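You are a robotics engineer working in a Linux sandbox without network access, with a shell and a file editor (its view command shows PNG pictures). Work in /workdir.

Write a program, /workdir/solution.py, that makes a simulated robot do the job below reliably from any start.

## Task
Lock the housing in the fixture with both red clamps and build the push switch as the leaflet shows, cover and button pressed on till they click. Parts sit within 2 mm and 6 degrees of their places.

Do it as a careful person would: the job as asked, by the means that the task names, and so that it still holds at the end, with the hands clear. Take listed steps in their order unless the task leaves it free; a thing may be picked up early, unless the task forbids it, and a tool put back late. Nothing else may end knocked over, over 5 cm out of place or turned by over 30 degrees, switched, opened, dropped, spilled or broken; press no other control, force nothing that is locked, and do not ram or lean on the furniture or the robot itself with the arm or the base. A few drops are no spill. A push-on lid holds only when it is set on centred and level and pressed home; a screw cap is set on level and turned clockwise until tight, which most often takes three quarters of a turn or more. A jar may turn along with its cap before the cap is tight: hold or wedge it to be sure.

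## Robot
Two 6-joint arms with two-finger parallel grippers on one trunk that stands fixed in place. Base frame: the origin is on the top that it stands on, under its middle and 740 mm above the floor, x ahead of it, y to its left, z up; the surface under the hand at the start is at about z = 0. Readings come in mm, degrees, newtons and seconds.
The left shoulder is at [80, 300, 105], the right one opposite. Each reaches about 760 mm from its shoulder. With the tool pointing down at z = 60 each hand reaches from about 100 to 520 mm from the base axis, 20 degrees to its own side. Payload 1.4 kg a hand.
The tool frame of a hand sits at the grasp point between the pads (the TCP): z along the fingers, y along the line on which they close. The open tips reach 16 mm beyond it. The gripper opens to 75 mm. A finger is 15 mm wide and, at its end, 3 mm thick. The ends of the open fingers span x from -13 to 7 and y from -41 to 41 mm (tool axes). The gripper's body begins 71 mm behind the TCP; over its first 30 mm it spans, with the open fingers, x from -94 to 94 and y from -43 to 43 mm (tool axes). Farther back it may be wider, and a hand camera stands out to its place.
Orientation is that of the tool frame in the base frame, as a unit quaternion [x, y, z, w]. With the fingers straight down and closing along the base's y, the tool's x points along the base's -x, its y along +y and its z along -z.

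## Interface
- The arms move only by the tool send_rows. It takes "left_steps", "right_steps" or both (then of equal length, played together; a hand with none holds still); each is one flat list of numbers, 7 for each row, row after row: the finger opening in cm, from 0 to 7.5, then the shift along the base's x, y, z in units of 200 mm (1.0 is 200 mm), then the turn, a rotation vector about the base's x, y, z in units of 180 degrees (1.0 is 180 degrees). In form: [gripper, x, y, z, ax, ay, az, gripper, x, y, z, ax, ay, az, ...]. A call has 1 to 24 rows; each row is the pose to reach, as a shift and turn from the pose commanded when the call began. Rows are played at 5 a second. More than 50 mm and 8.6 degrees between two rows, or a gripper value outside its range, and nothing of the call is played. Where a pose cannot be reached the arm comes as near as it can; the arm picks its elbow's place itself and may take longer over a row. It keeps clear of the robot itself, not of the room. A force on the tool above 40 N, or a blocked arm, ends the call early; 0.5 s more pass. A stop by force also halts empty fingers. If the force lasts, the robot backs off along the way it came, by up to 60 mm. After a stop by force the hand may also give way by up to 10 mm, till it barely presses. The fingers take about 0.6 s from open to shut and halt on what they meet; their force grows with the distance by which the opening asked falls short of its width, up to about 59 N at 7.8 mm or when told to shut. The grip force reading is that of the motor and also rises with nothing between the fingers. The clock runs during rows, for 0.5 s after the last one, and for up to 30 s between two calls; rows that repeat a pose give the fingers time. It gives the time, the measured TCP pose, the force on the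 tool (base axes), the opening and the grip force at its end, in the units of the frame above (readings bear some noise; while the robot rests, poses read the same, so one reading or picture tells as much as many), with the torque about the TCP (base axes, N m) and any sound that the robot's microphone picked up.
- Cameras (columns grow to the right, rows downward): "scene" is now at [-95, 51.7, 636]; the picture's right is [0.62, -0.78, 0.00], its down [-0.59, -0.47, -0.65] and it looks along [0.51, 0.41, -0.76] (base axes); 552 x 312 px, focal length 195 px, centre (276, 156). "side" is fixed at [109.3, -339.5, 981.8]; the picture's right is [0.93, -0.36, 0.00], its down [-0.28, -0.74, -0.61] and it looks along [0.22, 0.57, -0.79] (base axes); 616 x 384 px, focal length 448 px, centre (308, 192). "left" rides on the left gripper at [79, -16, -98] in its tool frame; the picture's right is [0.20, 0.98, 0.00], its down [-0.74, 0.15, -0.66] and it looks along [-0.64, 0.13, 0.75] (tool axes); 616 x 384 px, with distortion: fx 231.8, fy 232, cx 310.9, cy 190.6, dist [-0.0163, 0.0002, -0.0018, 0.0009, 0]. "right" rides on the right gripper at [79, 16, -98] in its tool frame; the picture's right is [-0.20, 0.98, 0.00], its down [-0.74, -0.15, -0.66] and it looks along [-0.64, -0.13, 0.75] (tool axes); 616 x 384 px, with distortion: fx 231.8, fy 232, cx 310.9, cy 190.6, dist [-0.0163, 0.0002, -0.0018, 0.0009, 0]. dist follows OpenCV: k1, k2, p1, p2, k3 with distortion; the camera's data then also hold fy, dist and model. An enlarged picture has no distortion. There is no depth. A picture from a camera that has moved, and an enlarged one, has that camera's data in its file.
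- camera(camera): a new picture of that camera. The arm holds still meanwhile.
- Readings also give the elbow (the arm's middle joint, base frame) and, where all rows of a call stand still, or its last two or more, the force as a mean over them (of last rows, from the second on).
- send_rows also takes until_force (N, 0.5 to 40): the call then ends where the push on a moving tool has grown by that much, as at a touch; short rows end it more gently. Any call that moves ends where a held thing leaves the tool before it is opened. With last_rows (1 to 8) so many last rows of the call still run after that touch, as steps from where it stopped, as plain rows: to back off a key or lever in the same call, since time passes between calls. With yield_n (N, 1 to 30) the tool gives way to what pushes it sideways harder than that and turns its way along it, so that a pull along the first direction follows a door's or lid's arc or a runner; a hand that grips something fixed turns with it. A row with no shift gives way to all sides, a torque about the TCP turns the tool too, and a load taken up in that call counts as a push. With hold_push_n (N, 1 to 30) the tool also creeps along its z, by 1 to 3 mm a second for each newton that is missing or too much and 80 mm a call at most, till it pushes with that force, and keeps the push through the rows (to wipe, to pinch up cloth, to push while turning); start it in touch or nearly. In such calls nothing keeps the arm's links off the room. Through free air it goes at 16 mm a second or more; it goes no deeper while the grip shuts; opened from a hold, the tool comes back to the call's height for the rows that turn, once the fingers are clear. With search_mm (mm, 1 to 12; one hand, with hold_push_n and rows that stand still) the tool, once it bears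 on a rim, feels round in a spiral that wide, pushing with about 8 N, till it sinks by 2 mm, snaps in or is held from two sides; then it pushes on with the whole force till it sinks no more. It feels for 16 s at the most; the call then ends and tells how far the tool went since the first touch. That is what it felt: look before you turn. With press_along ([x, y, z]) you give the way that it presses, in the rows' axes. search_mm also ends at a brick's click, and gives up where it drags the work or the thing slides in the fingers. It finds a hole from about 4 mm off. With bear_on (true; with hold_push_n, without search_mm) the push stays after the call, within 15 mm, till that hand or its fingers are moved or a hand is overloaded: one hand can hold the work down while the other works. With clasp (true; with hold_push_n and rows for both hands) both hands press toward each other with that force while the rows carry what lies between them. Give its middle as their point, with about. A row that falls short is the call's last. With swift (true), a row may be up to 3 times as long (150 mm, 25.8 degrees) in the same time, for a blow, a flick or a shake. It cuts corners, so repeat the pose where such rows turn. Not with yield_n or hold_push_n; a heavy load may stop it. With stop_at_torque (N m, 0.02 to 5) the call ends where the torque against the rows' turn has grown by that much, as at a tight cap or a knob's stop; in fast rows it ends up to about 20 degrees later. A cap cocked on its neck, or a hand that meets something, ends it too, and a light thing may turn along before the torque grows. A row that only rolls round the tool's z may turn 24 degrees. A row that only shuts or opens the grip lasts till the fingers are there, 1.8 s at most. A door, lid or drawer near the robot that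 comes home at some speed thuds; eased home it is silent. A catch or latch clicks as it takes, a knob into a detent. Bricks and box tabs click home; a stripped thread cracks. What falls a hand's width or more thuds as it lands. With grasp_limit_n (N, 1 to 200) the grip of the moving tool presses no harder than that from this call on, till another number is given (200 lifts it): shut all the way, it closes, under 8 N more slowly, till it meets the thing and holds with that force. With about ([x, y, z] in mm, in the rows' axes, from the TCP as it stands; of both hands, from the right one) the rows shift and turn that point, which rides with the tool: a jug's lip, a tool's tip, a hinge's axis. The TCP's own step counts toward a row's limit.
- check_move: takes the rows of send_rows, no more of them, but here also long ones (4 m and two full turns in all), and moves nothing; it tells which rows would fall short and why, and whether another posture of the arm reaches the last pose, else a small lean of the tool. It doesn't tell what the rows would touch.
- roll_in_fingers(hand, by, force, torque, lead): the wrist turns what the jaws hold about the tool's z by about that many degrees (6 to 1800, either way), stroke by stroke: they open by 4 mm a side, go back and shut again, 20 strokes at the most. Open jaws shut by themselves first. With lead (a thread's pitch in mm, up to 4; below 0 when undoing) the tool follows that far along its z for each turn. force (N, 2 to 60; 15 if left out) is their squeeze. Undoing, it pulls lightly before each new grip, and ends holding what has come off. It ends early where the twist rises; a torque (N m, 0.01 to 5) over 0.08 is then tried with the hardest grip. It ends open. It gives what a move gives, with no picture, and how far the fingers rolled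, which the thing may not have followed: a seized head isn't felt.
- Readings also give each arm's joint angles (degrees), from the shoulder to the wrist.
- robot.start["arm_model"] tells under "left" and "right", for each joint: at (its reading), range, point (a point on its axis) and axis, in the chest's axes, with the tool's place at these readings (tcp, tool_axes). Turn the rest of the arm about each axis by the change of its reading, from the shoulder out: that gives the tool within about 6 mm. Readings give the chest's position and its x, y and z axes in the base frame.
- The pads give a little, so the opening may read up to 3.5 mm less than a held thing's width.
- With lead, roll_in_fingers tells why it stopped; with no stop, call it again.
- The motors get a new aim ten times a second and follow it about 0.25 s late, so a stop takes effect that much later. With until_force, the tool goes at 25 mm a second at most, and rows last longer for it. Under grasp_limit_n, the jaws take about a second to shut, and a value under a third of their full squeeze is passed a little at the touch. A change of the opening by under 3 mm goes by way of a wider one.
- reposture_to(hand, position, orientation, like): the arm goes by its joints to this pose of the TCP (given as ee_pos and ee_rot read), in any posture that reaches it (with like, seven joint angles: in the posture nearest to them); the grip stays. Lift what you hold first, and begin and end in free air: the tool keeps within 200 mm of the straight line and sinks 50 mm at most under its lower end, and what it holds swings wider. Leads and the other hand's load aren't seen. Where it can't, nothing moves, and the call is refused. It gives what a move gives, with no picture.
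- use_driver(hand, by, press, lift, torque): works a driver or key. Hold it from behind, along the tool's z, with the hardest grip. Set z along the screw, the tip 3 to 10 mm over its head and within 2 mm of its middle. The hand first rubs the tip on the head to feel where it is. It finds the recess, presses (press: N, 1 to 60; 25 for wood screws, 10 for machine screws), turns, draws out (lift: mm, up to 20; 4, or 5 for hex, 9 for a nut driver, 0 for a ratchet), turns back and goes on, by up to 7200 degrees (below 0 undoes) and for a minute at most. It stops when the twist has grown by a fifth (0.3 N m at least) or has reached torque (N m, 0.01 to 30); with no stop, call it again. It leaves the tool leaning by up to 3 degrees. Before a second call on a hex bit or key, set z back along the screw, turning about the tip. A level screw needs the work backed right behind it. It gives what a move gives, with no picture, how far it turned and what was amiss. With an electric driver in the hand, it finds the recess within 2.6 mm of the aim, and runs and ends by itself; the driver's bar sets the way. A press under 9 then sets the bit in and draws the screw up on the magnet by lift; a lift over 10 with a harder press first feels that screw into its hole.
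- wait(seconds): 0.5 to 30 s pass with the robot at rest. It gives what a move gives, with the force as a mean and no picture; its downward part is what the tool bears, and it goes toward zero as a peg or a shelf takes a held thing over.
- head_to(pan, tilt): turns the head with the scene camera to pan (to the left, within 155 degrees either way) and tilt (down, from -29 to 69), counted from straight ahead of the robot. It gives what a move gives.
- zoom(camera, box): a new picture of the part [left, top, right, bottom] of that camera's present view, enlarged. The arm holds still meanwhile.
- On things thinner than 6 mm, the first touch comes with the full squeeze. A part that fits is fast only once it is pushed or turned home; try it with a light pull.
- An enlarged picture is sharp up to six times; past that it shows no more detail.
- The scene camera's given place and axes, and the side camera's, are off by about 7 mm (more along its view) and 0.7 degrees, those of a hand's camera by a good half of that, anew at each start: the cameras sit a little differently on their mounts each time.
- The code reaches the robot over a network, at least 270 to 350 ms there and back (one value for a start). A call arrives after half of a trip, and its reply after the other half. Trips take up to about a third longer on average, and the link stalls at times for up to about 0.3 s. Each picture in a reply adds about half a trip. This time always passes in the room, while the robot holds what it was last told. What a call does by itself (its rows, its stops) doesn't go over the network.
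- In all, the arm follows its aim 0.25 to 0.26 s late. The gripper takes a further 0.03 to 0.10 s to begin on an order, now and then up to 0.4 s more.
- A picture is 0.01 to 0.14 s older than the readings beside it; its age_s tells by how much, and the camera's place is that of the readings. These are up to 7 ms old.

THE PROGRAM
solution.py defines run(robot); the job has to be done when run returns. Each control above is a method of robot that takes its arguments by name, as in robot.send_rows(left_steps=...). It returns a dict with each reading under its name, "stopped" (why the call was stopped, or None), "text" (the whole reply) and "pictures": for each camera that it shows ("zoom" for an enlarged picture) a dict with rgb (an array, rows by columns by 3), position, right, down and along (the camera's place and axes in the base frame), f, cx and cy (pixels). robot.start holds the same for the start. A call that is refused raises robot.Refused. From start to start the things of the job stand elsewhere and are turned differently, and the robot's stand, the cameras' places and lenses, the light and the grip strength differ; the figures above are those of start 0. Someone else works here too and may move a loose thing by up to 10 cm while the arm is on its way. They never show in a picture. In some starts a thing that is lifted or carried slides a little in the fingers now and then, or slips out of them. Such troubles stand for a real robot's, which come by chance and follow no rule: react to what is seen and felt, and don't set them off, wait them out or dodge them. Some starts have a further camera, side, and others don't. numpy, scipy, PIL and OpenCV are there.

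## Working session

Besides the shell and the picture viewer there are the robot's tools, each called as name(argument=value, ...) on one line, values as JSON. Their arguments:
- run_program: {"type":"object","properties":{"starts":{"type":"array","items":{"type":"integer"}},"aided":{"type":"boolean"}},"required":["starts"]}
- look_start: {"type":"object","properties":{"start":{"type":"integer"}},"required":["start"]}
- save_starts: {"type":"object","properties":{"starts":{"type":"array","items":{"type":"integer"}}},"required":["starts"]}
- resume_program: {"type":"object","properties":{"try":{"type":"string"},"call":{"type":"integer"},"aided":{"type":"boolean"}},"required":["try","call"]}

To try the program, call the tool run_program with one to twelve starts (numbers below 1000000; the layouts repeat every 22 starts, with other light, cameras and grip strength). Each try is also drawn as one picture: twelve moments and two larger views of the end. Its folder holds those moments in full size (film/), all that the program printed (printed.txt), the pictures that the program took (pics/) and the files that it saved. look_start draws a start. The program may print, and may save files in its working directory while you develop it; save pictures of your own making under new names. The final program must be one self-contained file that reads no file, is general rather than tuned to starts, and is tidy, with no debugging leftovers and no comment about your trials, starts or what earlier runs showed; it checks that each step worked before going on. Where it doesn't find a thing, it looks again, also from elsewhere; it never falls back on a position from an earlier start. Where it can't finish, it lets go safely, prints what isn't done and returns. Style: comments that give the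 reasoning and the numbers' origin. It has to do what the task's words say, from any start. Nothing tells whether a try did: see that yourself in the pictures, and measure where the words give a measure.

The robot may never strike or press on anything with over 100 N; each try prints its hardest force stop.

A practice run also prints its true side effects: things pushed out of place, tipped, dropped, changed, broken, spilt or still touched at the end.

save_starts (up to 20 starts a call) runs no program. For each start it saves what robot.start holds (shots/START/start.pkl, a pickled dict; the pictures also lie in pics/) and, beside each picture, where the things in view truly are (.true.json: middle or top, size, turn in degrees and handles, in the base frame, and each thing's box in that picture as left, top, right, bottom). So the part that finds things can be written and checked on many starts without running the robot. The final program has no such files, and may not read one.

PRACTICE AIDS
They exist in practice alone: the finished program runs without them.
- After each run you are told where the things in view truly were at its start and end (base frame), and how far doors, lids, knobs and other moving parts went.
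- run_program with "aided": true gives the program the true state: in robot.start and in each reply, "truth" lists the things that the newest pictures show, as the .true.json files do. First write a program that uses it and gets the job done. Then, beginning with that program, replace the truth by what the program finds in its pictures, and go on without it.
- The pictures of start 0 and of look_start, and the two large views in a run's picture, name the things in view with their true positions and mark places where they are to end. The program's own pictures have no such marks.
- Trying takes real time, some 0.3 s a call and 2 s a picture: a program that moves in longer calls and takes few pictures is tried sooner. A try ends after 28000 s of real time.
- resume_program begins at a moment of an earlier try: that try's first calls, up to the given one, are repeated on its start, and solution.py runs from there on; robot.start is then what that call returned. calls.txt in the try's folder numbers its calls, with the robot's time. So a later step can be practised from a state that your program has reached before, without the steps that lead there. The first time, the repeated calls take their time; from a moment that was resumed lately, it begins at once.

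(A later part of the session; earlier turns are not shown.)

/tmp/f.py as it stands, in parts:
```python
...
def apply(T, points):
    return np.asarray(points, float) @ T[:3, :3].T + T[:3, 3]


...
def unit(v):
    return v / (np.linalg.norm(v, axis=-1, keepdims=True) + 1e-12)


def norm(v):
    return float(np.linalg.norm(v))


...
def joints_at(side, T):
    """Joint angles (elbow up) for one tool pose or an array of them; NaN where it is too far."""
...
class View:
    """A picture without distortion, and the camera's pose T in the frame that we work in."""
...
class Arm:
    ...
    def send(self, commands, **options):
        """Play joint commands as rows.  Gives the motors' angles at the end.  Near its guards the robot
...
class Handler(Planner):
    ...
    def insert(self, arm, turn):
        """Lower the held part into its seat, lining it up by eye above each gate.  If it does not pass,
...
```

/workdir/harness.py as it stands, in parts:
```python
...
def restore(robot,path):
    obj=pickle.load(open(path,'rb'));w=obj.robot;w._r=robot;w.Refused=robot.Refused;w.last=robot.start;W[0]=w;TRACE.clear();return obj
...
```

View /workdir/v/a.png

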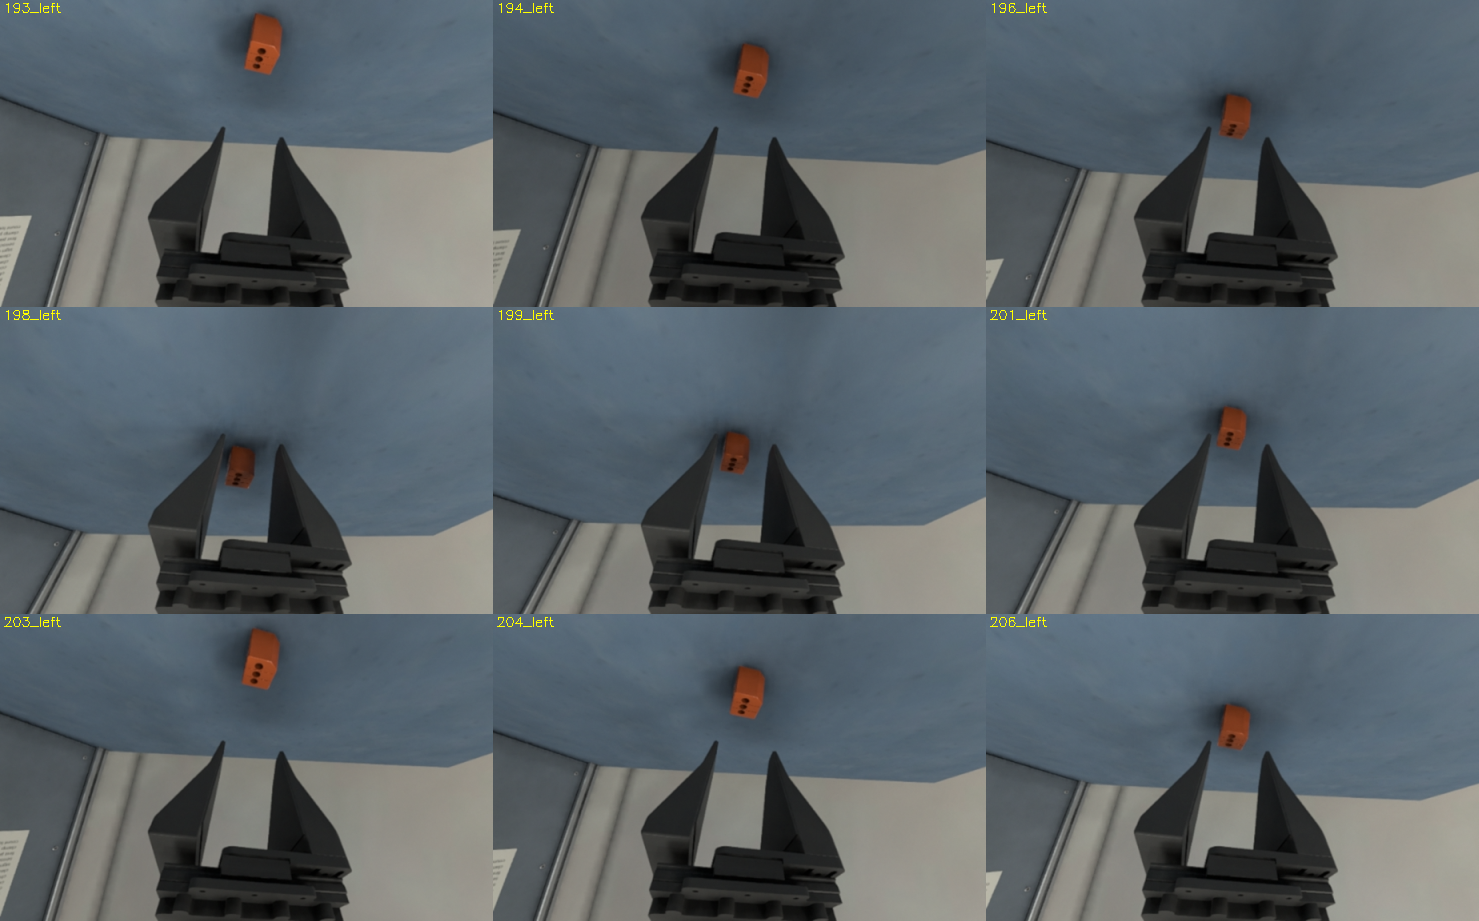

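```bash
cd /workdir; cat > solution.py <<'E'
import sys,re;sys.path.insert(0,'/workdir')
from harness import *
def drift(a,b):
    a,b=[cv2.cvtColor(x,cv2.COLOR_RGB2GRAY) for x in(a,b)];m=np.zeros_like(a);m[:,:]=255;m[140:,170:460]=0
    p=cv2.goodFeaturesToTrack(a,150,.005,12,mask=m);q,ok,e=cv2.calcOpticalFlowPyrLK(a,b,p,None,winSize=(31,31),maxLevel=4)
    p,q=[unit(np.c_[(x[ok[:,0]>0,0]-(311,191))/232,np.ones(ok.sum())]) for x in(p,q)]
    w=np.ones(len(p))
    for _ in range(8):
        R=Rotation.align_vectors(q,p,w)[0];r=np.linalg.norm(R.apply(p)-q,axis=1);w=1/(1+(r/(np.median(r)+1e-4))**2)
    return np.degrees(R.magnitude())
def run(robot):
    job=restore(robot,'/workdir/runs/045_start56/cp_159.pkl');arm=job.arms['left'];r=job.robot
    def pic():
        p=robot.camera(camera='left')['pictures']['left'];return p['rgb'],joints_at('left',View(p).given@inv(arm.mount))
    def go(q,n):
        q=np.array(q,float);d=q-arm.command;t0=r.clock
        try: arm.send(list(np.linspace(arm.command,q,n+1)[1:])+[q]*2)
        except Exception as e: print(e);return
        t=r.clock-t0;P=[pic()]
        for s in (1,3): r.wait(seconds=s);P.append(pic())
        print(np.round(q),'d',np.round(d),'rows',n,'t %.1f'%t,'drift %.2f %.2f'%(drift(P[0][0],P[2][0]),drift(P[1][0],P[2][0])),'read',np.round(P[0][1]-P[2][1],1)[1:4],flush=True)
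    A,B,C,D=[23,38,-27,-47,0,-1],[23,57,-65,-18,0,-1],[23,18,5,-55,0,-1],[23,46,-45,-34,0,-1]
    go(A,8)
    for n in (2,4,8,16): go(B,n);go(A,n)
    for n in (4,8,16): go(C,n);go(A,n)
    for n in (2,6): go(D,n);go(A,n)
E
```

```text
(no output)
```

resume_program(try="045_start56", call=159)

```text
start 56: the program ran to its end; ended at 593 s after 114 calls; force stops 0; side effects: none; picture: runs/047_start56/film.png
truly, at the start (base frame, mm): long switch housing middle [540.0, 441.0, 11.0], turned 23.0 degrees; orange mains terminal middle [667.0, 539.0, 13.0], turned -74.0 degrees; green load terminal middle [267.0, 228.0, 13.0], turned 111.0 degrees; contact unit middle [380.0, 353.0, 20.0], turned 11.0 degrees; cord grip middle [201.0, -113.0, 12.0], turned 143.0 degrees; cord grip middle [111.0, 147.0, 12.0], turned 140.0 degrees; pilot lamp middle [639.0, 260.0, 16.0], turned -21.0 degrees; switch cover middle [265.0, 12.0, 10.0], turned -77.0 degrees; button cap middle [90.0, 104.0, 8.0], turned -144.0 degrees; left swing clamp middle [442.0, 270.0, 83.0], turned to 0.0 degrees (shut 90.0, open 0.0); right swing clamp middle [324.0, 152.0, 83.0], turned to 0.0 degrees (shut 90.0, open 0.0); leaflet middle [560.0, -70.0, 133.0], turned -140.0 degrees
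truly, at the end (base frame, mm): long switch housing middle [386.0, 209.0, 73.0], turned -135.0 degrees; orange mains terminal middle [577.0, 508.0, 13.0], turned -70.0 degrees; green load terminal middle [267.0, 228.0, 13.0], turned 111.0 degrees; contact unit middle [381.0, 214.0, 89.0], turned -135.0 degrees; cord grip middle [201.0, -113.0, 12.0], turned 143.0 degrees; cord grip middle [111.0, 147.0, 12.0], turned 140.0 degrees; pilot lamp middle [639.0, 260.0, 16.0], turned -21.0 degrees; switch cover middle [265.0, 12.0, 10.0], turned -77.0 degrees; button cap middle [90.0, 104.0, 8.0], turned -144.0 degrees; left swing clamp middle [442.0, 265.0, 83.0], turned to 90.0 degrees (shut 90.0, open 0.0); right swing clamp middle [329.0, 152.0, 83.0], turned to 90.0 degrees (shut 90.0, open 0.0); leaflet middle [560.0, -70.0, 133.0], turned -140.0 degrees
truly, parts that move: left swing clamp turns from 90 (shut) to 0 (open) degrees: 0 at the start, 0 to 90 on the way, 90 at the end; right swing clamp turns from 90 (shut) to 0 (open) degrees: 0 at the start, 0 to 90 on the way, 90 at the end
[ 23.  38. -27. -47.   0.  -1.] d [  0. -19.  39. -30.   1.  -1.] rows 8 t -1.9 drift 3.12 0.07 read [ 0.1 -0.4 -0. ]
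[ 23.  57. -65. -18.   0.  -1.] d [  0.  19. -38.  29.   0.   0.] rows 2 t 2.2 drift 8.37 0.05 read [-0.2  1.  -0.3]
[ 23.  38. -27. -47.   0.  -1.] d [  0. -19.  38. -29.   0.   0.] rows 2 t 2.3 drift 7.71 0.03 read [ 0.1 -0.6  0.1]
[ 23.  57. -65. -18.   0.  -1.] d [  0.  19. -38.  29.   0.   0.] rows 4 t 2.6 drift 5.10 0.06 read [-0.2  0.7 -0.1]
[ 23.  38. -27. -47.   0.  -1.] d [  0. -19.  38. -29.   0.   0.] rows 4 t 2.6 drift 4.28 0.02 read [ 0.1 -0.5  0.1]
[ 23.  57. -65. -18.   0.  -1.] d [  0.  19. -38.  29.   0.   0.] rows 8 t 3.4 drift 1.31 0.05 read [-0.1  0.5 -0.1]
[ 23.  38. -27. -47.   0.  -1.] d [  0. -19.  38. -29.   0.   0.] rows 8 t 3.5 drift 0.04 0.02 read [ 0.1 -0.1  0. ]
[ 23.  57. -65. -18.   0.  -1.] d [  0.  19. -38.  29.   0.   0.] rows 16 t 5.1 drift 0.06 0.07 read [-0.   0.1 -0. ]
[ 23.  38. -27. -47.   0.  -1.] d [  0. -19.  38. -29.   0.   0.] rows 16 t 5.1 drift 0.08 0.01 read [ 0.1 -0.1  0. ]
[ 23.  18.   5. -55.   0.  -1.] d [  0. -20.  32.  -8.   0.   0.] rows 4 t 2.7 drift 0.08 0.04 read [ 0.1 -0.1  0. ]
[ 23.  38. -27. -47.   0.  -1.] d [  0.  20. -32.   8.   0.   0.] rows 4 t 2.8 drift 0.04 0.02 read [-0.1  0.1  0. ]
[ 23.  18.   5. -55.   0.  -1.] d [  0. -20.  32.  -8.   0.   0.] rows 8 t 3.5 drift 0.09 0.03 read [ 0.1 -0.1  0. ]
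[ 23.  38. -27. -47.   0.  -1.] d [  0.  20. -32.   8.   0.   0.] rows 8 t 3.5 drift 0.04 0.02 read [-0.1  0.1 -0. ]
[ 23.  18.   5. -55.   0.  -1.] d [  0. -20.  32.  -8.   0.   0.] rows 16 t 5.1 drift 0.05 0.02 read [ 0.1 -0.1  0. ]
[ 23.  38. -27. -47.   0.  -1.] d [  0.  20. -32.   8.   0.   0.] rows 16 t 5.1 drift 0.08 0.04 read [-0.1  0.1 -0. ]
[ 23.  46. -45. -34.   0.  -1.] d [  0.   8. -18.  13.   0.   0.] rows 2 t 2.3 drift 0.04 0.04 read [-0.1  0.1 -0. ]
[ 23.  38. -27. -47.   0.  -1.] d [  0.  -8.  18. -13.   0.   0.] rows 2 t 2.2 drift 0.05 0.04 read [ 0.1 -0.1  0. ]
[ 23.  46. -45. -34.   0.  -1.] d [  0.   8. -18.  13.   0.   0.] rows 6 t 3.1 drift 0.08 0.04 read [-0.1  0.2 -0. ]
[ 23.  38. -27. -47.   0.  -1.] d [  0.  -8.  18. -13.   0.   0.] rows 6 t 3.1 drift 0.04 0.01 read [ 0.1 -0.1  0. ]
```

```bash
cd /workdir && ls && wc parts/*.py head.txt && cat head.txt parts/10_geom.py parts/25_body.py
```

```text
KEEP
__pycache__
ba.py
ba2.py
ba3.py
build.py
cal0.py
cal1.py
cal2.py
dims.py
dimsfinger.py
dimsfix.py
ed.py
fr.py
fr2.py
g1.py
g2.py
g3.py
g4.py
g5.py
harness.py
head.txt
layouts.json
lib.py
mktruth.py
mont.py
parts
parts_bak_ctx4
parts_bak_ctx7
parts_bak_ctx8
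pics
runs
safe_037.py
safe_044.py
shots
solution.py
src
start0
stiff.py
t1.py
t10.py
t11.py
t12.py
t13.py
t14.py
t2.py
t3.py
t4.py
t5.py
t6.py
t7.py
t8.py
t9.py
tab.py
tr.sh
v
   103    324   2692 parts/10_geom.py
   157    974   7510 parts/20_shape.py
   155   1208   7860 parts/25_body.py
   169   1058   7941 parts/30_models.py
   123    890   6728 parts/40_fit.py
   122    922   7505 parts/45_search.py
   116    742   5611 parts/50_belief.py
   237   1567  13732 parts/60_arm.py
   235   1467  12827 parts/70_cell.py
   278   1758  16047 parts/75_finding.py
   270   2541  18975 parts/80_planning.py
   313   1899  16920 parts/85_handling.py
   117    545   5314 parts/90_job.py
    15    197   1043 head.txt
  2410  16092 130705 total
"""Clamp the housing in the fixture and build the push switch on it.

The leaflet's order is: housing into the nest, both clamps shut, contact unit, orange terminal on the
left, green terminal on the right, both cord grips, pilot lamp, cover, button.

The pockets leave under half a millimetre of play, while the arms' readings are off by millimetres and
degrees.  So the program goes by sight: it fits wire-frame shapes of the things to enlarged pictures,
and one filter keeps the poses of all things together with the errors of the joints and the cameras.
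A held part and its seat are measured in the same picture, so those errors drop out between them.

Each step is a loop that asks where its part is now and does the next useful thing: find it, rake it
nearer, pick it up, set it down for a better grasp, fit it or press it.  The loop ends when the part
is seen in its seat and, for clamps, cover and button, the click bears that out.  A part that was moved,
has slid or has dropped is thus simply taken up again from wherever it is.
"""
from collections import namedtuple
from contextlib import suppress
from itertools import product

import cv2
import numpy as np
from scipy import ndimage
from scipy.sparse import csgraph
from scipy.spatial import ConvexHull
from scipy.spatial.transform import Rotation


# ======================================================================================
# Rigid transforms.  Millimetres and degrees throughout; a twist is [shift, rotation vector].
# ======================================================================================

def rot_x(degrees):
    c, s = np.cos(np.radians(degrees)), np.sin(np.radians(degrees))
    return np.array([[1, 0, 0], [0, c, -s], [0, s, c]])


def rot_y(degrees):
    c, s = np.cos(np.radians(degrees)), np.sin(np.radians(degrees))
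    return np.array([[c, 0, s], [0, 1, 0], [-s, 0, c]])


def rot_z(degrees):
    c, s = np.cos(np.radians(degrees)), np.sin(np.radians(degrees))
    return np.array([[c, -s, 0], [s, c, 0], [0, 0, 1]])


def pose(R=None, p=(0, 0, 0)):
    T = np.eye(4)
    if R is not None:
        T[:3, :3] = R
    T[:3, 3] = p
    return T


def shift(x=0.0, y=0.0, z=0.0):
    return pose(None, (x, y, z))


def upright(x, y, yaw, z=0.0):
    return pose(rot_z(yaw), (x, y, z))


def inv(T):
    return pose(T[:3, :3].T, -T[:3, :3].T @ T[:3, 3])


def apply(T, points):
    return np.asarray(points, float) @ T[:3, :3].T + T[:3, 3]


def from_twist(x):
    return pose(cv2.Rodrigues(np.radians(np.asarray(x[3:], float)))[0], x[:3])


def to_twist(T):
    return np.r_[T[:3, 3], Rotation.from_matrix(T[:3, :3]).as_rotvec(degrees=True)]


def adjoint(T):
    """Matrix that carries a small twist from the frame T into T's parent frame."""
    R, (x, y, z) = T[:3, :3], T[:3, 3]
    A = np.zeros((6, 6))
    A[:3, :3] = A[3:, 3:] = R
    A[:3, 3:] = np.radians(np.array([[0, -z, y], [z, 0, -x], [-y, x, 0]]) @ R)
    return A


def spread(*sigmas):
    """Covariance of independent errors."""
    return np.diag(np.square(np.array(sigmas, float)))


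def yaw_of(T):
    return np.degrees(np.arctan2(T[1, 0], T[0, 0]))


def tilt_of(T):
    return np.degrees(np.arccos(np.clip(T[2, 2], -1, 1)))


def wrap(degrees, period=360):
    return (degrees + period / 2) % period - period / 2


def unit(v):
    return v / (np.linalg.norm(v, axis=-1, keepdims=True) + 1e-12)


def norm(v):
    return float(np.linalg.norm(v))


def off_segment(points, a, b):
    """Distance of points from the straight piece between a and b."""
    points, along = points - a, np.subtract(b, a)
    t = np.clip((points * along).sum(-1, keepdims=True) / np.square(along).sum(-1, keepdims=True), 0, 1)
    return np.linalg.norm(points - t * along, axis=-1)

# ======================================================================================
# The robot's build.  Lengths are those of robot.start["arm_model"]; joints count from the upright
# upper arm, the level forearm and the hand that points straight down.
# ======================================================================================

SIDES = {"left": 1, "right": -1}
OTHER = {"left": "right", "right": "left"}
UPPER_ARM, FOREARM, WRIST = 264.0, (245.0, 60.0), 74.0
TOOL_OFFSET = np.array([44.0, 0.0, 166.3])          # from the wrist to the TCP, in tool axes
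DOWN = np.diag([-1.0, 1.0, -1.0])
JOINT_AXES = (2, 1, 1, 1, 0, 2)
# The ranges less 2 degrees; shoulder and elbow also keep the arm well away from its singular postures.
JOINT_LOW = np.array([-148, -52, -67, -178, -88, -118.0])
JOINT_HIGH = np.array([148, 118, 85, -2, 88, 118.0])
FOLDED = np.array([0, -44, 22, -22, 0, 0.0])        # the hand is then 220 mm up, close to its shoulder
TIP = 15.4                                          # the fingertips lie this far beyond the TCP
FULL_OPENING = 75.0


def shoulder(side):
    return np.array([60.0, 300.0 * SIDES[side], 105.0])


def reach_of(points):
    """Level distance from the nearer shoulder."""
    return np.min([np.linalg.norm((points - shoulder(side))[..., :2], axis=-1) for side in SIDES], 0)


def link_frames(side, joints):
    """Frames of the six links and of the tool, for one set of joint angles or an array of them."""
    angles = np.radians(np.asarray(joints, float))
    origins = (shoulder(side), (20, 0, 0), (0, 0, UPPER_ARM), (FOREARM[0], 0, FOREARM[1]), (0, 0, -WRIST), (0, 0, 0))
    frames, T = [], np.eye(4)
    for j, (axis, origin) in enumerate(zip(JOINT_AXES, origins)):
        a, b = (axis + 1) % 3, (axis + 2) % 3
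        step = np.tile(pose(None, origin), angles.shape[:-1] + (1, 1))
        step[..., a, a] = step[..., b, b] = np.cos(angles[..., j])
        step[..., b, a] = np.sin(angles[..., j])
        step[..., a, b] = -step[..., b, a]
        T = T @ step
        frames.append(T)
    return frames + [T @ pose(DOWN, DOWN @ TOOL_OFFSET)]


def tool_frame(side, joints):
    return link_frames(side, joints)[-1]


def joints_at(side, T):
    """Joint angles (elbow up) for one tool pose or an array of them; NaN where it is too far."""
    R = T[..., :3, :3]
    w = T[..., :3, 3] - R @ TOOL_OFFSET - shoulder(side)
    heading = np.arctan2(w[..., 1], w[..., 0])
    c, s = np.cos(heading)[..., None], np.sin(heading)[..., None]
    M = R @ DOWN
    ahead, aside = c * M[..., 0, :] + s * M[..., 1, :], c * M[..., 1, :] - s * M[..., 0, :]
    pitch = np.arctan2(ahead[..., 2], M[..., 2, 2])
    r = np.hypot(w[..., 0], w[..., 1]) + WRIST * np.sin(pitch) - 20
    z = w[..., 2] + WRIST * np.cos(pitch)
    span, fore = np.hypot(r, z), np.hypot(*FOREARM)
    with np.errstate(invalid="ignore"):
        lean = np.pi / 2 - np.arctan2(z, r) - np.arccos((span ** 2 + UPPER_ARM ** 2 - fore ** 2) / (2 * span * UPPER_ARM))
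        elbow = (np.pi / 2 + np.arctan2(FOREARM[1], FOREARM[0])
                 - np.arccos((UPPER_ARM ** 2 + fore ** 2 - span ** 2) / (2 * UPPER_ARM * fore)))
    return np.degrees(np.stack([heading, lean, elbow, pitch - lean - elbow, np.arcsin(np.clip(-aside[..., 2], -1, 1)),
                                np.arctan2(aside[..., 0], aside[..., 1])], -1))


def joint_room(joints):
    """Degrees left to the nearest end of a joint."""
    return np.nan_to_num(np.minimum(joints - JOINT_LOW, JOINT_HIGH - joints).min(-1), nan=-99)


# Cross-sections of a finger as (z, x of its back edge, thickness); its straight edge lies at x = 6.
FINGER = ((TIP, -6, 2.8), (-10, -26, 7.3), (-22, -42, 12.5), (-52, -95, 27))


def finger_section(section, opening, finger):
    z, back, thickness = section
    return [(x, finger * (opening / 2 + t), z) for x in (6, back) for t in (0, thickness)]


def finger_solids(opening):
    return [hull(finger_section(a, opening, finger) + finger_section(b, opening, finger))
            for finger in (-1, 1) for a, b in zip(FINGER, FINGER[1:])]


def finger_shape(opening):
    """The edges near the fingertips that a hand camera sees as an outline."""
    shape = Shape(1.0)
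    for finger in (-1, 1):
        cap, tip, kink, front, heel, back = (np.array([x, finger * (opening / 2 + t), z]) for x, t, z in (
            (6.45, 0.94, 14.43), (5.87, 2.82, 15.06), (5.96, 7.14, -9.24), (6, 0, 15.35), (-5.9, 0, 15.2), (-26, 0, -10.46)))
        for a, b, normal in ((cap, tip, (1, 0, 0)), (tip, kink, (1, 0, 0)),
                             (front, heel, (0, -finger, 0)), (heel, back, (0, -finger, 0))):
            shape.edge(a, b, normal, normal)
    return shape


def camera_corners(camera):
    """The hand camera is a 28 mm cube behind its lens."""
    return apply(camera, [(x, y, z) for x in (-14, 14) for y in (-14, 14) for z in (-28, 0)])


def hand_balls(opening, camera):
    """The hand as balls (x, y, z, radius) in the tool frame; they lie closest at the fingertips."""
    zs, backs, thicknesses = np.array(FINGER)[::-1].T
    points = []
    for z in (TIP, 12, 8, 3, -3, -10, -20, -31, -42, -52):
        back, thickness = np.interp(z, zs, backs), np.interp(z, zs, thicknesses)
        for x in np.linspace(back, 6, 3 if z > -15 else 5):
            points += [(x, finger * (opening / 2 + t), z) for finger in (-1, 1) for t in (0, thickness)]
    rail = max(50, opening / 2 + 33)
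    points += [(x, y, z) for x in (-98, -46, 6) for y in (-rail, 0, rail) for z in (-55, -85)]
    points += list(camera_corners(camera))
    balls = [(*p, 0) for p in points] + [(x, camera[1, 3] * (x + 44) / 123, -115, 9) for x in (0, 25, 50)]
    balls = np.array(balls + [(-44, 0, z, 34) for z in (-110, -140, -166, -200, -240)])
    balls[:, 3] += 0.05 * np.maximum(np.linalg.norm(balls[:, :3] - (0, 0, TIP), axis=1) - 30, 0)    # for 3 degrees of error
    return balls


def carried(frames, balls):
    """The middles of balls that ride with each of some frames."""
    return np.einsum("nij,mj->nmi", frames[:, :3, :3], balls[:, :3]) + frames[:, None, :3, 3]


# Balls round the forearm, in its own frame.
FOREARM_BALLS = np.array([(0, 0, 0, 48)] + [(x, 0, 60, 42) for x in (45, 95, 145, 195, 245)], float)


def arm_solids(side, joints, opening, camera):
    """One arm as convex bodies, as it hides things and stands in the other arm's way."""
    _, upper, fore, wrist, _, _, tool = link_frames(side, joints)
    rail = max(50, opening / 2 + 33)
    hand = finger_solids(opening) + [block((-98, 8), (-rail, rail), (-90, -52)), block((-78, -10), (-34, 34), (-200, -85)),
                                     block((-20, 85), sorted((0, 1.4 * camera[1, 3])), (-124, -106)), hull(camera_corners(camera))]
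    return [solid.moved(tool) for solid in hand] + [
        block((-36, 36), (-38, 38), (-30, UPPER_ARM + 36)).moved(upper),
        block((-36, 275), (-38, 38), (15, 98)).moved(fore), block((-42, 70), (-42, 42), (-120, 30)).moved(wrist)]


def column(x, y, radius, bottom, top):
    turns = np.radians(np.arange(0, 360, 30))
    return hull([(x + radius * np.cos(a), y + radius * np.sin(a), z) for a in turns for z in (bottom, top)])


# The pole that leans back from the origin up to the head, and the arms' bases with their plates.
STAND = [column(0, 0, 52, 0, 14), column(0, 0, 44, 0, 60),
         hull(np.r_[column(0, 0, 24, 0, 1).corners, column(-140, 0, 24, 450, 451).corners]),
         *[column(65, y, 50, 0, 142) for y in (-300, 300)], *[block((23, 97), (y - 101, y + 101), (0, 4)) for y in (-300, 300)]]
# The robot refuses to bring a hand into these capsules (two ends and a radius).
# They were measured with check_move and are right to about 5 mm.
GUARDS = [((0, 0, 0), (0, 0, 35), 54), ((0, 0, 0), (-140, 0, 450), 34),
          *[((67, y - 76, 41), (67, y + 76, 41), 34) for y in (-300, 300)]]
UPPER_ARM_GUARD = 37
```

```bash
cd /workdir && cat parts/60_arm.py parts/50_belief.py
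```

```text
# ======================================================================================
# Moving one arm.  Paths are planned in the joint angles that the arm is believed to truly have.
# ======================================================================================

BACKLASH = np.array([0.19, 0.07, 0, 0, 0.1, 0.07])      # degrees that a link trails its motor
FRICTION = np.array([[-0.3, -1.1, -0.6, -0.75, -0.67, -0.45],     # degrees that a motor trails its command,
                     [0.27, 0.65, 0.75, 0.55, 0.67, 0.53]])        # when its angle falls and when it rises
CLOSE = 300                                             # mm from a shoulder
STIFFNESS = 0.5                                         # N for each mm that the command lies below a touch


class Setback(Exception):
    """A step did not work out.  Things may have changed, so look again before going on."""


class Barred(Setback):
    """The robot would not go that near to its own body.  Nothing has moved."""


class Arm:
    def __init__(self, robot, side, belief):
        self.robot, self.side, self.belief = robot, side, belief
        self.tool, self.camera = side + " tool", side + " camera"
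        self.command = self.motors(robot.start)
        self.mount = inv(tool_frame(side, self.command)) @ View(robot.start["pictures"][side]).given
        belief.add_arm(side, self.command, self.mount)
        self.grip = self.opening = FULL_OPENING
        self.lag = FRICTION + [-BACKLASH, BACKLASH]
        self.in_step = False        # whether the robot's commanded pose is known exactly
        self.held, self.width = None, 0.0       # the part between the fingers
        self.parked = np.r_[self.command[0], FOLDED[1:]]
        self.sounds, self.force = [], 0.0       # what was heard, and the last upward force on the tool

    @property
    def joints(self):
        read = self.belief.read[self.side]
        return read + self.belief.bias(self.side, read)

    @property
    def T(self):
        return self.belief.pose(self.tool)

    def solve(self, T):
        return joints_at(self.side, T @ inv(self.belief.value[self.tool]))

    @property
    def offsets(self):
        return self.belief.value[self.side][:6]

    def is_parked(self):
        return norm(self.belief.read[self.side] - self.parked) < 6

    def room(self, joints):
        return joint_room(joints - self.offsets)

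    def guard(self, joints, opening):
        """Distance of the hand from where the robot refuses to take it; that goes by the joint readings."""
        frames, balls = link_frames(self.side, joints - self.offsets), hand_balls(opening, self.mount)
        hand, upper_arm = carried(frames[-1], balls), (frames[1][:, None, :3, 3], frames[2][:, None, :3, 3], UPPER_ARM_GUARD)
        return np.min([(off_segment(hand, a, b) - balls[:, 3]).min(1) - radius for a, b, radius in (*GUARDS, upper_arm)], 0)

    def motors(self, reply):
        """The joint readings are rounded, so they give the hand's turn and the TCP reading its place."""
        q, sign = reply[self.side + "_joint angles"], SIDES[self.side]
        rough = tool_frame(self.side, [-sign * q[0], q[1], q[3] - 90, q[4] - 90, sign * (q[5] - 90), sign * q[6]])
        return joints_at(self.side, pose(rough[:3, :3], reply[self.side + "_ee_pos"]))

    def passed(self, motor_path):
        """The links follow their motors through the backlash."""
        links = self.belief.read[self.side]
        for motors in motor_path:
            links = np.clip(links, motors - BACKLASH, motors + BACKLASH)
        self.belief.arm_moved(self.side, links)

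    def rows(self, commands):
        origin, rows, turn = tool_frame(self.side, self.command), [], np.zeros(3)
        for T in tool_frame(self.side, commands):
            last, turn = turn, Rotation.from_matrix(T[:3, :3] @ origin[:3, :3].T).as_rotvec() / np.pi
            if norm(turn - last) > 1:       # past half a turn, keep going the same way round
                turn -= 2 * unit(turn)
            rows += [self.grip / 10, *(T - origin)[:3, 3] / 200, *turn]
        return {self.side + "_steps": [float(v) for v in rows]}

    def send(self, commands, **options):
        """Play joint commands as rows.  Gives the motors' angles at the end.  Near its guards the robot
        is asked first, because a move that it cuts short leaves the commanded pose unknown."""
        commands = np.array(commands)
        if self.in_step and (commands != self.command).any() and self.guard(commands + self.offsets, self.grip).min() < 15:
            if "robot's body" in self.robot.check_move(**self.rows(commands[::-1 - len(commands) // 24][::-1]))["text"]:
                raise Barred(f"the {self.side} arm would come too near to the robot's body")
        for first in range(0, len(commands), 24):
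            reply = self.robot.send_rows(**self.rows(commands[first:first + 24]), **options)
            self.command = commands[first:first + 24][-1]
            self.opening, self.force = reply[self.side + "_opening"], reply[self.side + "_wrist_force"][2]
            self.sounds += [line for line in reply["text"].splitlines() if line.startswith("heard")]
            trouble = reply["stopped"] or next((words for words in ("out of reach", "leant on") if words in reply["text"]), None)
            if trouble:
                self.command, self.in_step = self.motors(reply), False
                self.passed([self.command])
                raise Setback(f"the {self.side} arm reports: {trouble}")
        return self.motors(reply)

    def get_in_step(self):
        """Rows count from the commanded pose, which is not told.  This sets it outright, in free air.
        Close to its body the robot refuses that; the guess then has to serve for the way out."""
        if not self.in_step:
            T = tool_frame(self.side, self.command)
            with suppress(self.robot.Refused):
                reply = self.robot.reposture_to(hand=self.side, position=T[:3, 3].tolist(),
                                                orientation=Rotation.from_matrix(T[:3, :3]).as_quat().tolist())
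                self.passed([self.motors(reply)])
                self.in_step = True

    def lead_to(self, commands, command):
        """Append steps up to a command, none over 8 degrees or 35 mm (25 mm with a load)."""
        stride = 25 if self.held else 35
        tools = tool_frame(self.side, np.linspace(commands[-1], command, 9))
        length = 8 * np.linalg.norm(np.diff(tools[:, :3, 3], axis=0), axis=1).max()
        turn = 8 * Rotation.from_matrix(tools[1:, :3, :3] @ tools[:-1, :3, :3].transpose(0, 2, 1)).magnitude().max()
        count = int(np.ceil(max(length / stride, np.degrees(turn) / 8, 0.1)))
        commands += list(np.linspace(commands[-1], command, count + 1)[1:])

    def follow(self, path, touching=False):
        """Go along joint angles.  Each joint's command leads it by the lag that its friction causes in
        that direction; the lags are learnt from free moves."""
        start = at = self.belief.read[self.side]
        goals, run, commands = start + np.array(path) - self.joints, np.zeros(6), [self.command]
        goals += self.belief.bias(self.side, start) - self.belief.bias(self.side, goals)
        for goal in goals:
            step = np.where(np.abs(goal - at) > 0.04, goal - at, 0)
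            at, run = at + step, np.where(step * run < 0, step, run + step)
            led = at + self.lag[(step > 0).astype(int), range(6)]
            held = np.clip(commands[-1], *(at + 0.6 * self.lag))        # well short of slipping
            self.lead_to(commands, np.where(step != 0, led, held))
        motors = self.send(commands[1:] + commands[-1:] * 2)
        self.passed(goals - goals[-1] + motors if norm(goals[-1] - start) > 3 and not touching else [motors])
        if not touching and norm(np.diff(tool_frame(self.side, [motors, goals[-1]])[:, :3, 3], axis=0)) > 20:
            self.relax()
            raise Setback(f"something is in the {self.side} arm's way")
        lag = np.clip(self.command - self.belief.read[self.side], *(2 * FRICTION + [-BACKLASH, BACKLASH]))
        for j in np.flatnonzero((np.abs(run) > 1) & (np.abs(run) < 20) & (not touching)):
            self.lag[int(run[j] > 0), j] += 0.25 * (lag[j] - self.lag[int(run[j] > 0), j])

    def nudge(self, change):
        """Turn some joints by a little.  A joint that sticks is asked for more each time, starting from
        less than its usual lag, because it cannot be stopped once it slips."""
        at, way = self.belief.read[self.side], np.sign(change)
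        lead = way * np.maximum(way * (self.command - at), 0.8 * way * self.lag[(way > 0).astype(int), range(6)])
        commands = [self.command]
        self.lead_to(commands, np.where(way != 0, at + change + lead, self.command))
        self.passed([self.send(commands[1:] + commands[-1:] * 2)])

    def line(self, *poses, step=8.0):
        """Joint angles along straight lines from the present pose through the given ones."""
        path = []
        for A, B in zip((self.T, *poses), poses):
            twist = to_twist(inv(A) @ B)
            count = int(np.ceil(max(norm(twist[:3]) / step, norm(twist[3:]) / 4, 0.1)))
            path += [A @ from_twist(twist * t) for t in np.linspace(0, 1, count + 1)[1:]]
        return self.solve(np.array(path))

    def move(self, *poses, step=8.0, touching=False):
        path = self.line(*poses, step=step)
        if self.room(path).min() < -0.8:
            raise Setback(f"a move is beyond the {self.side} arm's joints")
        self.follow(path, touching=touching)

    def way_out(self, *poses):
        """A path as nearly along the lines as the joints allow, with 5 degrees to spare while the command is in doubt."""
        spare = 0 if self.in_step else 5
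        path = np.clip(self.line(*poses), JOINT_LOW + self.offsets + spare, JOINT_HIGH + self.offsets - spare)
        return np.r_[[self.joints], path[np.isfinite(path).all(1)]]

    def withdraw(self, *poses):
        self.follow(self.way_out(*poses), touching=True)

    def settle(self, T, within=0.5, height=1.5, point=(0, 0, TIP)):
        """Come to rest with a point of the tool where T puts it, within so many mm across and in
        height.  Friction leaves each joint that moves about 0.2 degrees off, so the last corrections
        use only the shoulder, for height, and the wrist, whose levers are short.
        Gives whether it had to move."""
        fine = [1, 3, 4, 5]
        for attempt in range(12):
            *links, tool = link_frames(self.side, self.joints)
            axes = np.array([link[:3, axis] for link, axis in zip(links, JOINT_AXES)])
            levers = np.radians(np.cross(axes, apply(tool, point) - [link[:3, 3] for link in links]))
            turn = Rotation.from_matrix(T[:3, :3] @ self.T[:3, :3].T).as_rotvec(degrees=True)
            change = np.zeros(6)
            change[fine] = np.linalg.solve(np.c_[levers, axes @ T[:3, 2]][fine].T,
                                           np.r_[apply(T, point) - apply(self.T, point), turn @ T[:3, 2]])
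            if norm(turn - change @ axes) > 1.0 + 0.1 * attempt or np.abs(change).max() > 2:
                self.move(T, step=15)
                continue
            reach = np.maximum(np.linalg.norm(levers, axis=1), 1.0)
            change[np.abs(change) * reach < np.array([1, height, 1, within, within, within]) * (1 + 0.08 * attempt)] = 0
            if not change.any():
                break
            self.nudge(change)
        return attempt > 0

    def dip(self, point):
        """The turn of the joints that lowers a point by 1 mm.  The shoulder is about level with the work,
        so it does that alone, and the joints that would stir the point sideways can stay stuck."""
        return np.eye(6)[1] * np.degrees(1 / (norm((point - shoulder(self.side))[:2]) - 20))

    def sink(self, joints):
        """The like for the fingertips down at the bench.  Close to the shoulder the elbow has to help, or they would swing inward."""
        tip, *moved = tool_frame(self.side, joints + np.eye(6)[:3] * [[0], [1], [1]])[:, :3] @ (0, 0, TIP, 1)
        if reach_of(tip) > CLOSE:
            return self.dip(tip)
        return np.r_[0, np.linalg.lstsq((moved - tip).T, (0, 0, -1), rcond=None)[0], 0, 0, 0]

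    def relax(self):
        """Stop pushing."""
        self.follow([self.joints], touching=True)

    def set_fingers(self, opening, **options):
        self.grip = float(np.clip(opening, 0, FULL_OPENING))
        self.passed([self.send([self.command] * 3, **options)])

    def picture(self, points=None):
        """A view of the hand camera, enlarged on the points if they are given."""
        (width, height), lens = self.robot.start["pictures"][self.side]["rgb"].shape[1::-1], self.robot.start["pictures"][self.side]
        zoom = 1
        if points is not None:
            seen = apply(inv(self.belief.pose(self.camera)), points)
            uv = np.clip(lens["f"] * seen[:, :2] / np.maximum(seen[:, 2:], 1) + (lens["cx"], lens["cy"]), 0, (width, height))
            zoom = min(6, *((width, height) / (np.ptp(uv, axis=0) + 1)))
        if zoom < 1.1:
            view = View(self.robot.camera(camera=self.side)["pictures"][self.side])
        else:
            half = np.array([width, height]) / zoom / 2
            middle = np.clip((uv.min(0) + uv.max(0)) / 2, half, (width, height) - half)
            view = View(self.robot.zoom(camera=self.side, box=[*(middle - half).tolist(), *(middle + half).tolist()])["pictures"]["zoom"])
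        self.passed([joints_at(self.side, view.given @ inv(self.mount))])
        view.camera, view.T = self.camera, self.belief.pose(self.camera)
        return view
# ======================================================================================
# What the robot believes.  One Kalman filter holds the arms' errors, the cameras' mounts and the
# poses of all things, so each picture both places what it shows and calibrates the arm that took it.
# ======================================================================================

# Rough masses of the links as (link, middle of mass, kg); only the pattern of their moments counts.
MASSES = ((1, (0, 0, 130), 1.2), (2, (130, 0, 50), 0.9), (3, (20, 0, -50), 0.4), (4, (0, 0, -20), 0.4), (5, (-10, 0, -70), 0.7))
DRIFT = spread(1.8, 1.8, 1.8, 0.5, 0.5, 0.5)        # what offsets and sag leave unexplained at the tool


def error_terms(side, joints):
    """True less read joint angles are this matrix times the arm's errors: an offset for each joint,
    and a sag in proportion to the moment of gravity (N m) for the second to fifth."""
    frames = link_frames(side, joints)
    terms = np.tile(np.eye(6, 10), np.shape(joints)[:-1] + (1, 1))
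    for j in range(1, 5):
        axis = frames[j][..., :3, JOINT_AXES[j]]
        for link, middle, mass in MASSES[j - 1:]:
            lever = (frames[link] @ (*middle, 1))[..., :3] - frames[j][..., :3, 3]
            terms[..., j, 5 + j] += 0.00981 * mass * (lever[..., 0] * axis[..., 1] - lever[..., 1] * axis[..., 0])
    return terms


def level_spread(T, along, up, lean, turn):
    """Covariance, in its own frame, of a thing at T whose errors are told in level axes."""
    A = adjoint(inv(pose(T[:3, :3])))
    return A @ spread(along, along, up, lean, lean, turn) @ A.T


class Belief:
    """A tree of frames.  Each has a pose in its parent and an uncertain twist in its own axes."""

    def __init__(self):
        self.P = np.zeros((0, 0))
        self.rows, self.value, self.parent = {}, {}, {}
        self.read = {}          # each arm's joint angles as read, and the head's pose as given

    def put(self, name, value, covariance, parent=None):
        if name not in self.rows:
            self.rows[name] = slice(len(self.P), len(self.P) + len(covariance))
            self.P = np.pad(self.P, (0, len(covariance)))
        rows = self.rows[name]
        self.P[rows] = self.P[:, rows] = 0
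        self.P[rows, rows] = covariance
        self.value[name], self.parent[name] = value, parent

    def add_arm(self, side, joints, camera):
        self.read[side] = joints
        self.put(side, np.zeros(10), spread(1.2, 1.8, 1.8, 2.5, 2, 2, 0.15, 0.3, 0.5, 0.5))
        self.put(side + " tool", np.eye(4), DRIFT, side)
        self.put(side + " camera", camera, spread(3, 3, 4, 0.4, 0.4, 0.4), side + " tool")

    def loosen(self, name, covariance):
        self.P[self.rows[name], self.rows[name]] += covariance

    def arm_moved(self, side, joints):
        """The drift of one posture tells little of another 60 degrees away, and each move adds to it."""
        travel = norm(joints - self.read[side])
        keep = np.exp(-travel / 60 - 0.01 * min(travel, 1))
        self.read[side], name = joints, side + " tool"
        self.value[name] = from_twist(keep * to_twist(self.value[name]))
        self.P[self.rows[name]] *= keep
        self.P[:, self.rows[name]] *= keep
        self.loosen(name, (1 - keep ** 2) * DRIFT)

    def bias(self, side, joints):
        return error_terms(side, joints) @ self.value[side]

    def frame(self, name):
        """Pose in the base frame, and how its twist depends on the filter's state."""
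        J = np.zeros((6, len(self.P)))
        if name in (None, "head"):
            return self.read.get(name, np.eye(4)), J
        if name in SIDES:
            terms = error_terms(name, self.read[name])
            *links, T = link_frames(name, self.read[name] + terms @ self.value[name])
            turns = np.array([adjoint(inv(T) @ link)[:, 3 + axis] for link, axis in zip(links, JOINT_AXES)])
            J[:, self.rows[name]] = turns.T @ terms
            return T, J
        T, J = self.frame(self.parent[name])
        J = adjoint(inv(self.value[name])) @ J
        J[:, self.rows[name]] = np.eye(6)
        return T @ self.value[name], J

    def pose(self, name):
        return self.frame(name)[0]

    def relative(self, origin, name):
        (A, JA), (B, JB) = self.frame(origin), self.frame(name)
        T = inv(A) @ B
        return T, JB - adjoint(inv(T)) @ JA

    def doubt(self, origin, name):
        """Covariance of a frame's twist as seen from another."""
        J = self.relative(origin, name)[1]
        return J @ self.P @ J.T

    def attach(self, name, parent):
        """From now on the frame rides with another parent."""
        self.value[name], J = self.relative(parent, name)
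        self.parent[name] = parent
        A = np.eye(len(self.P))
        A[self.rows[name]] = J
        self.P = A @ self.P @ A.T

    def observe(self, origin, name, T, information, pull, floor):
        """Take in that a frame lies at T (base frame) if the origin is where it is believed to be.
        The floor is the covariance of the error that no amount of information removes."""
        J = self.relative(origin, name)[1]
        pull = pull + information @ to_twist(inv(self.pose(name)) @ T)
        gain = self.P @ J.T @ np.linalg.inv(np.eye(6) + information @ (J @ self.P @ J.T + floor))
        change = gain @ pull
        self.P -= gain @ information @ J @ self.P
        self.P = (self.P + self.P.T) / 2
        for key, rows in self.rows.items():
            self.value[key] = self.value[key] + change[rows] if key in SIDES else self.value[key] @ from_twist(change[rows])
```

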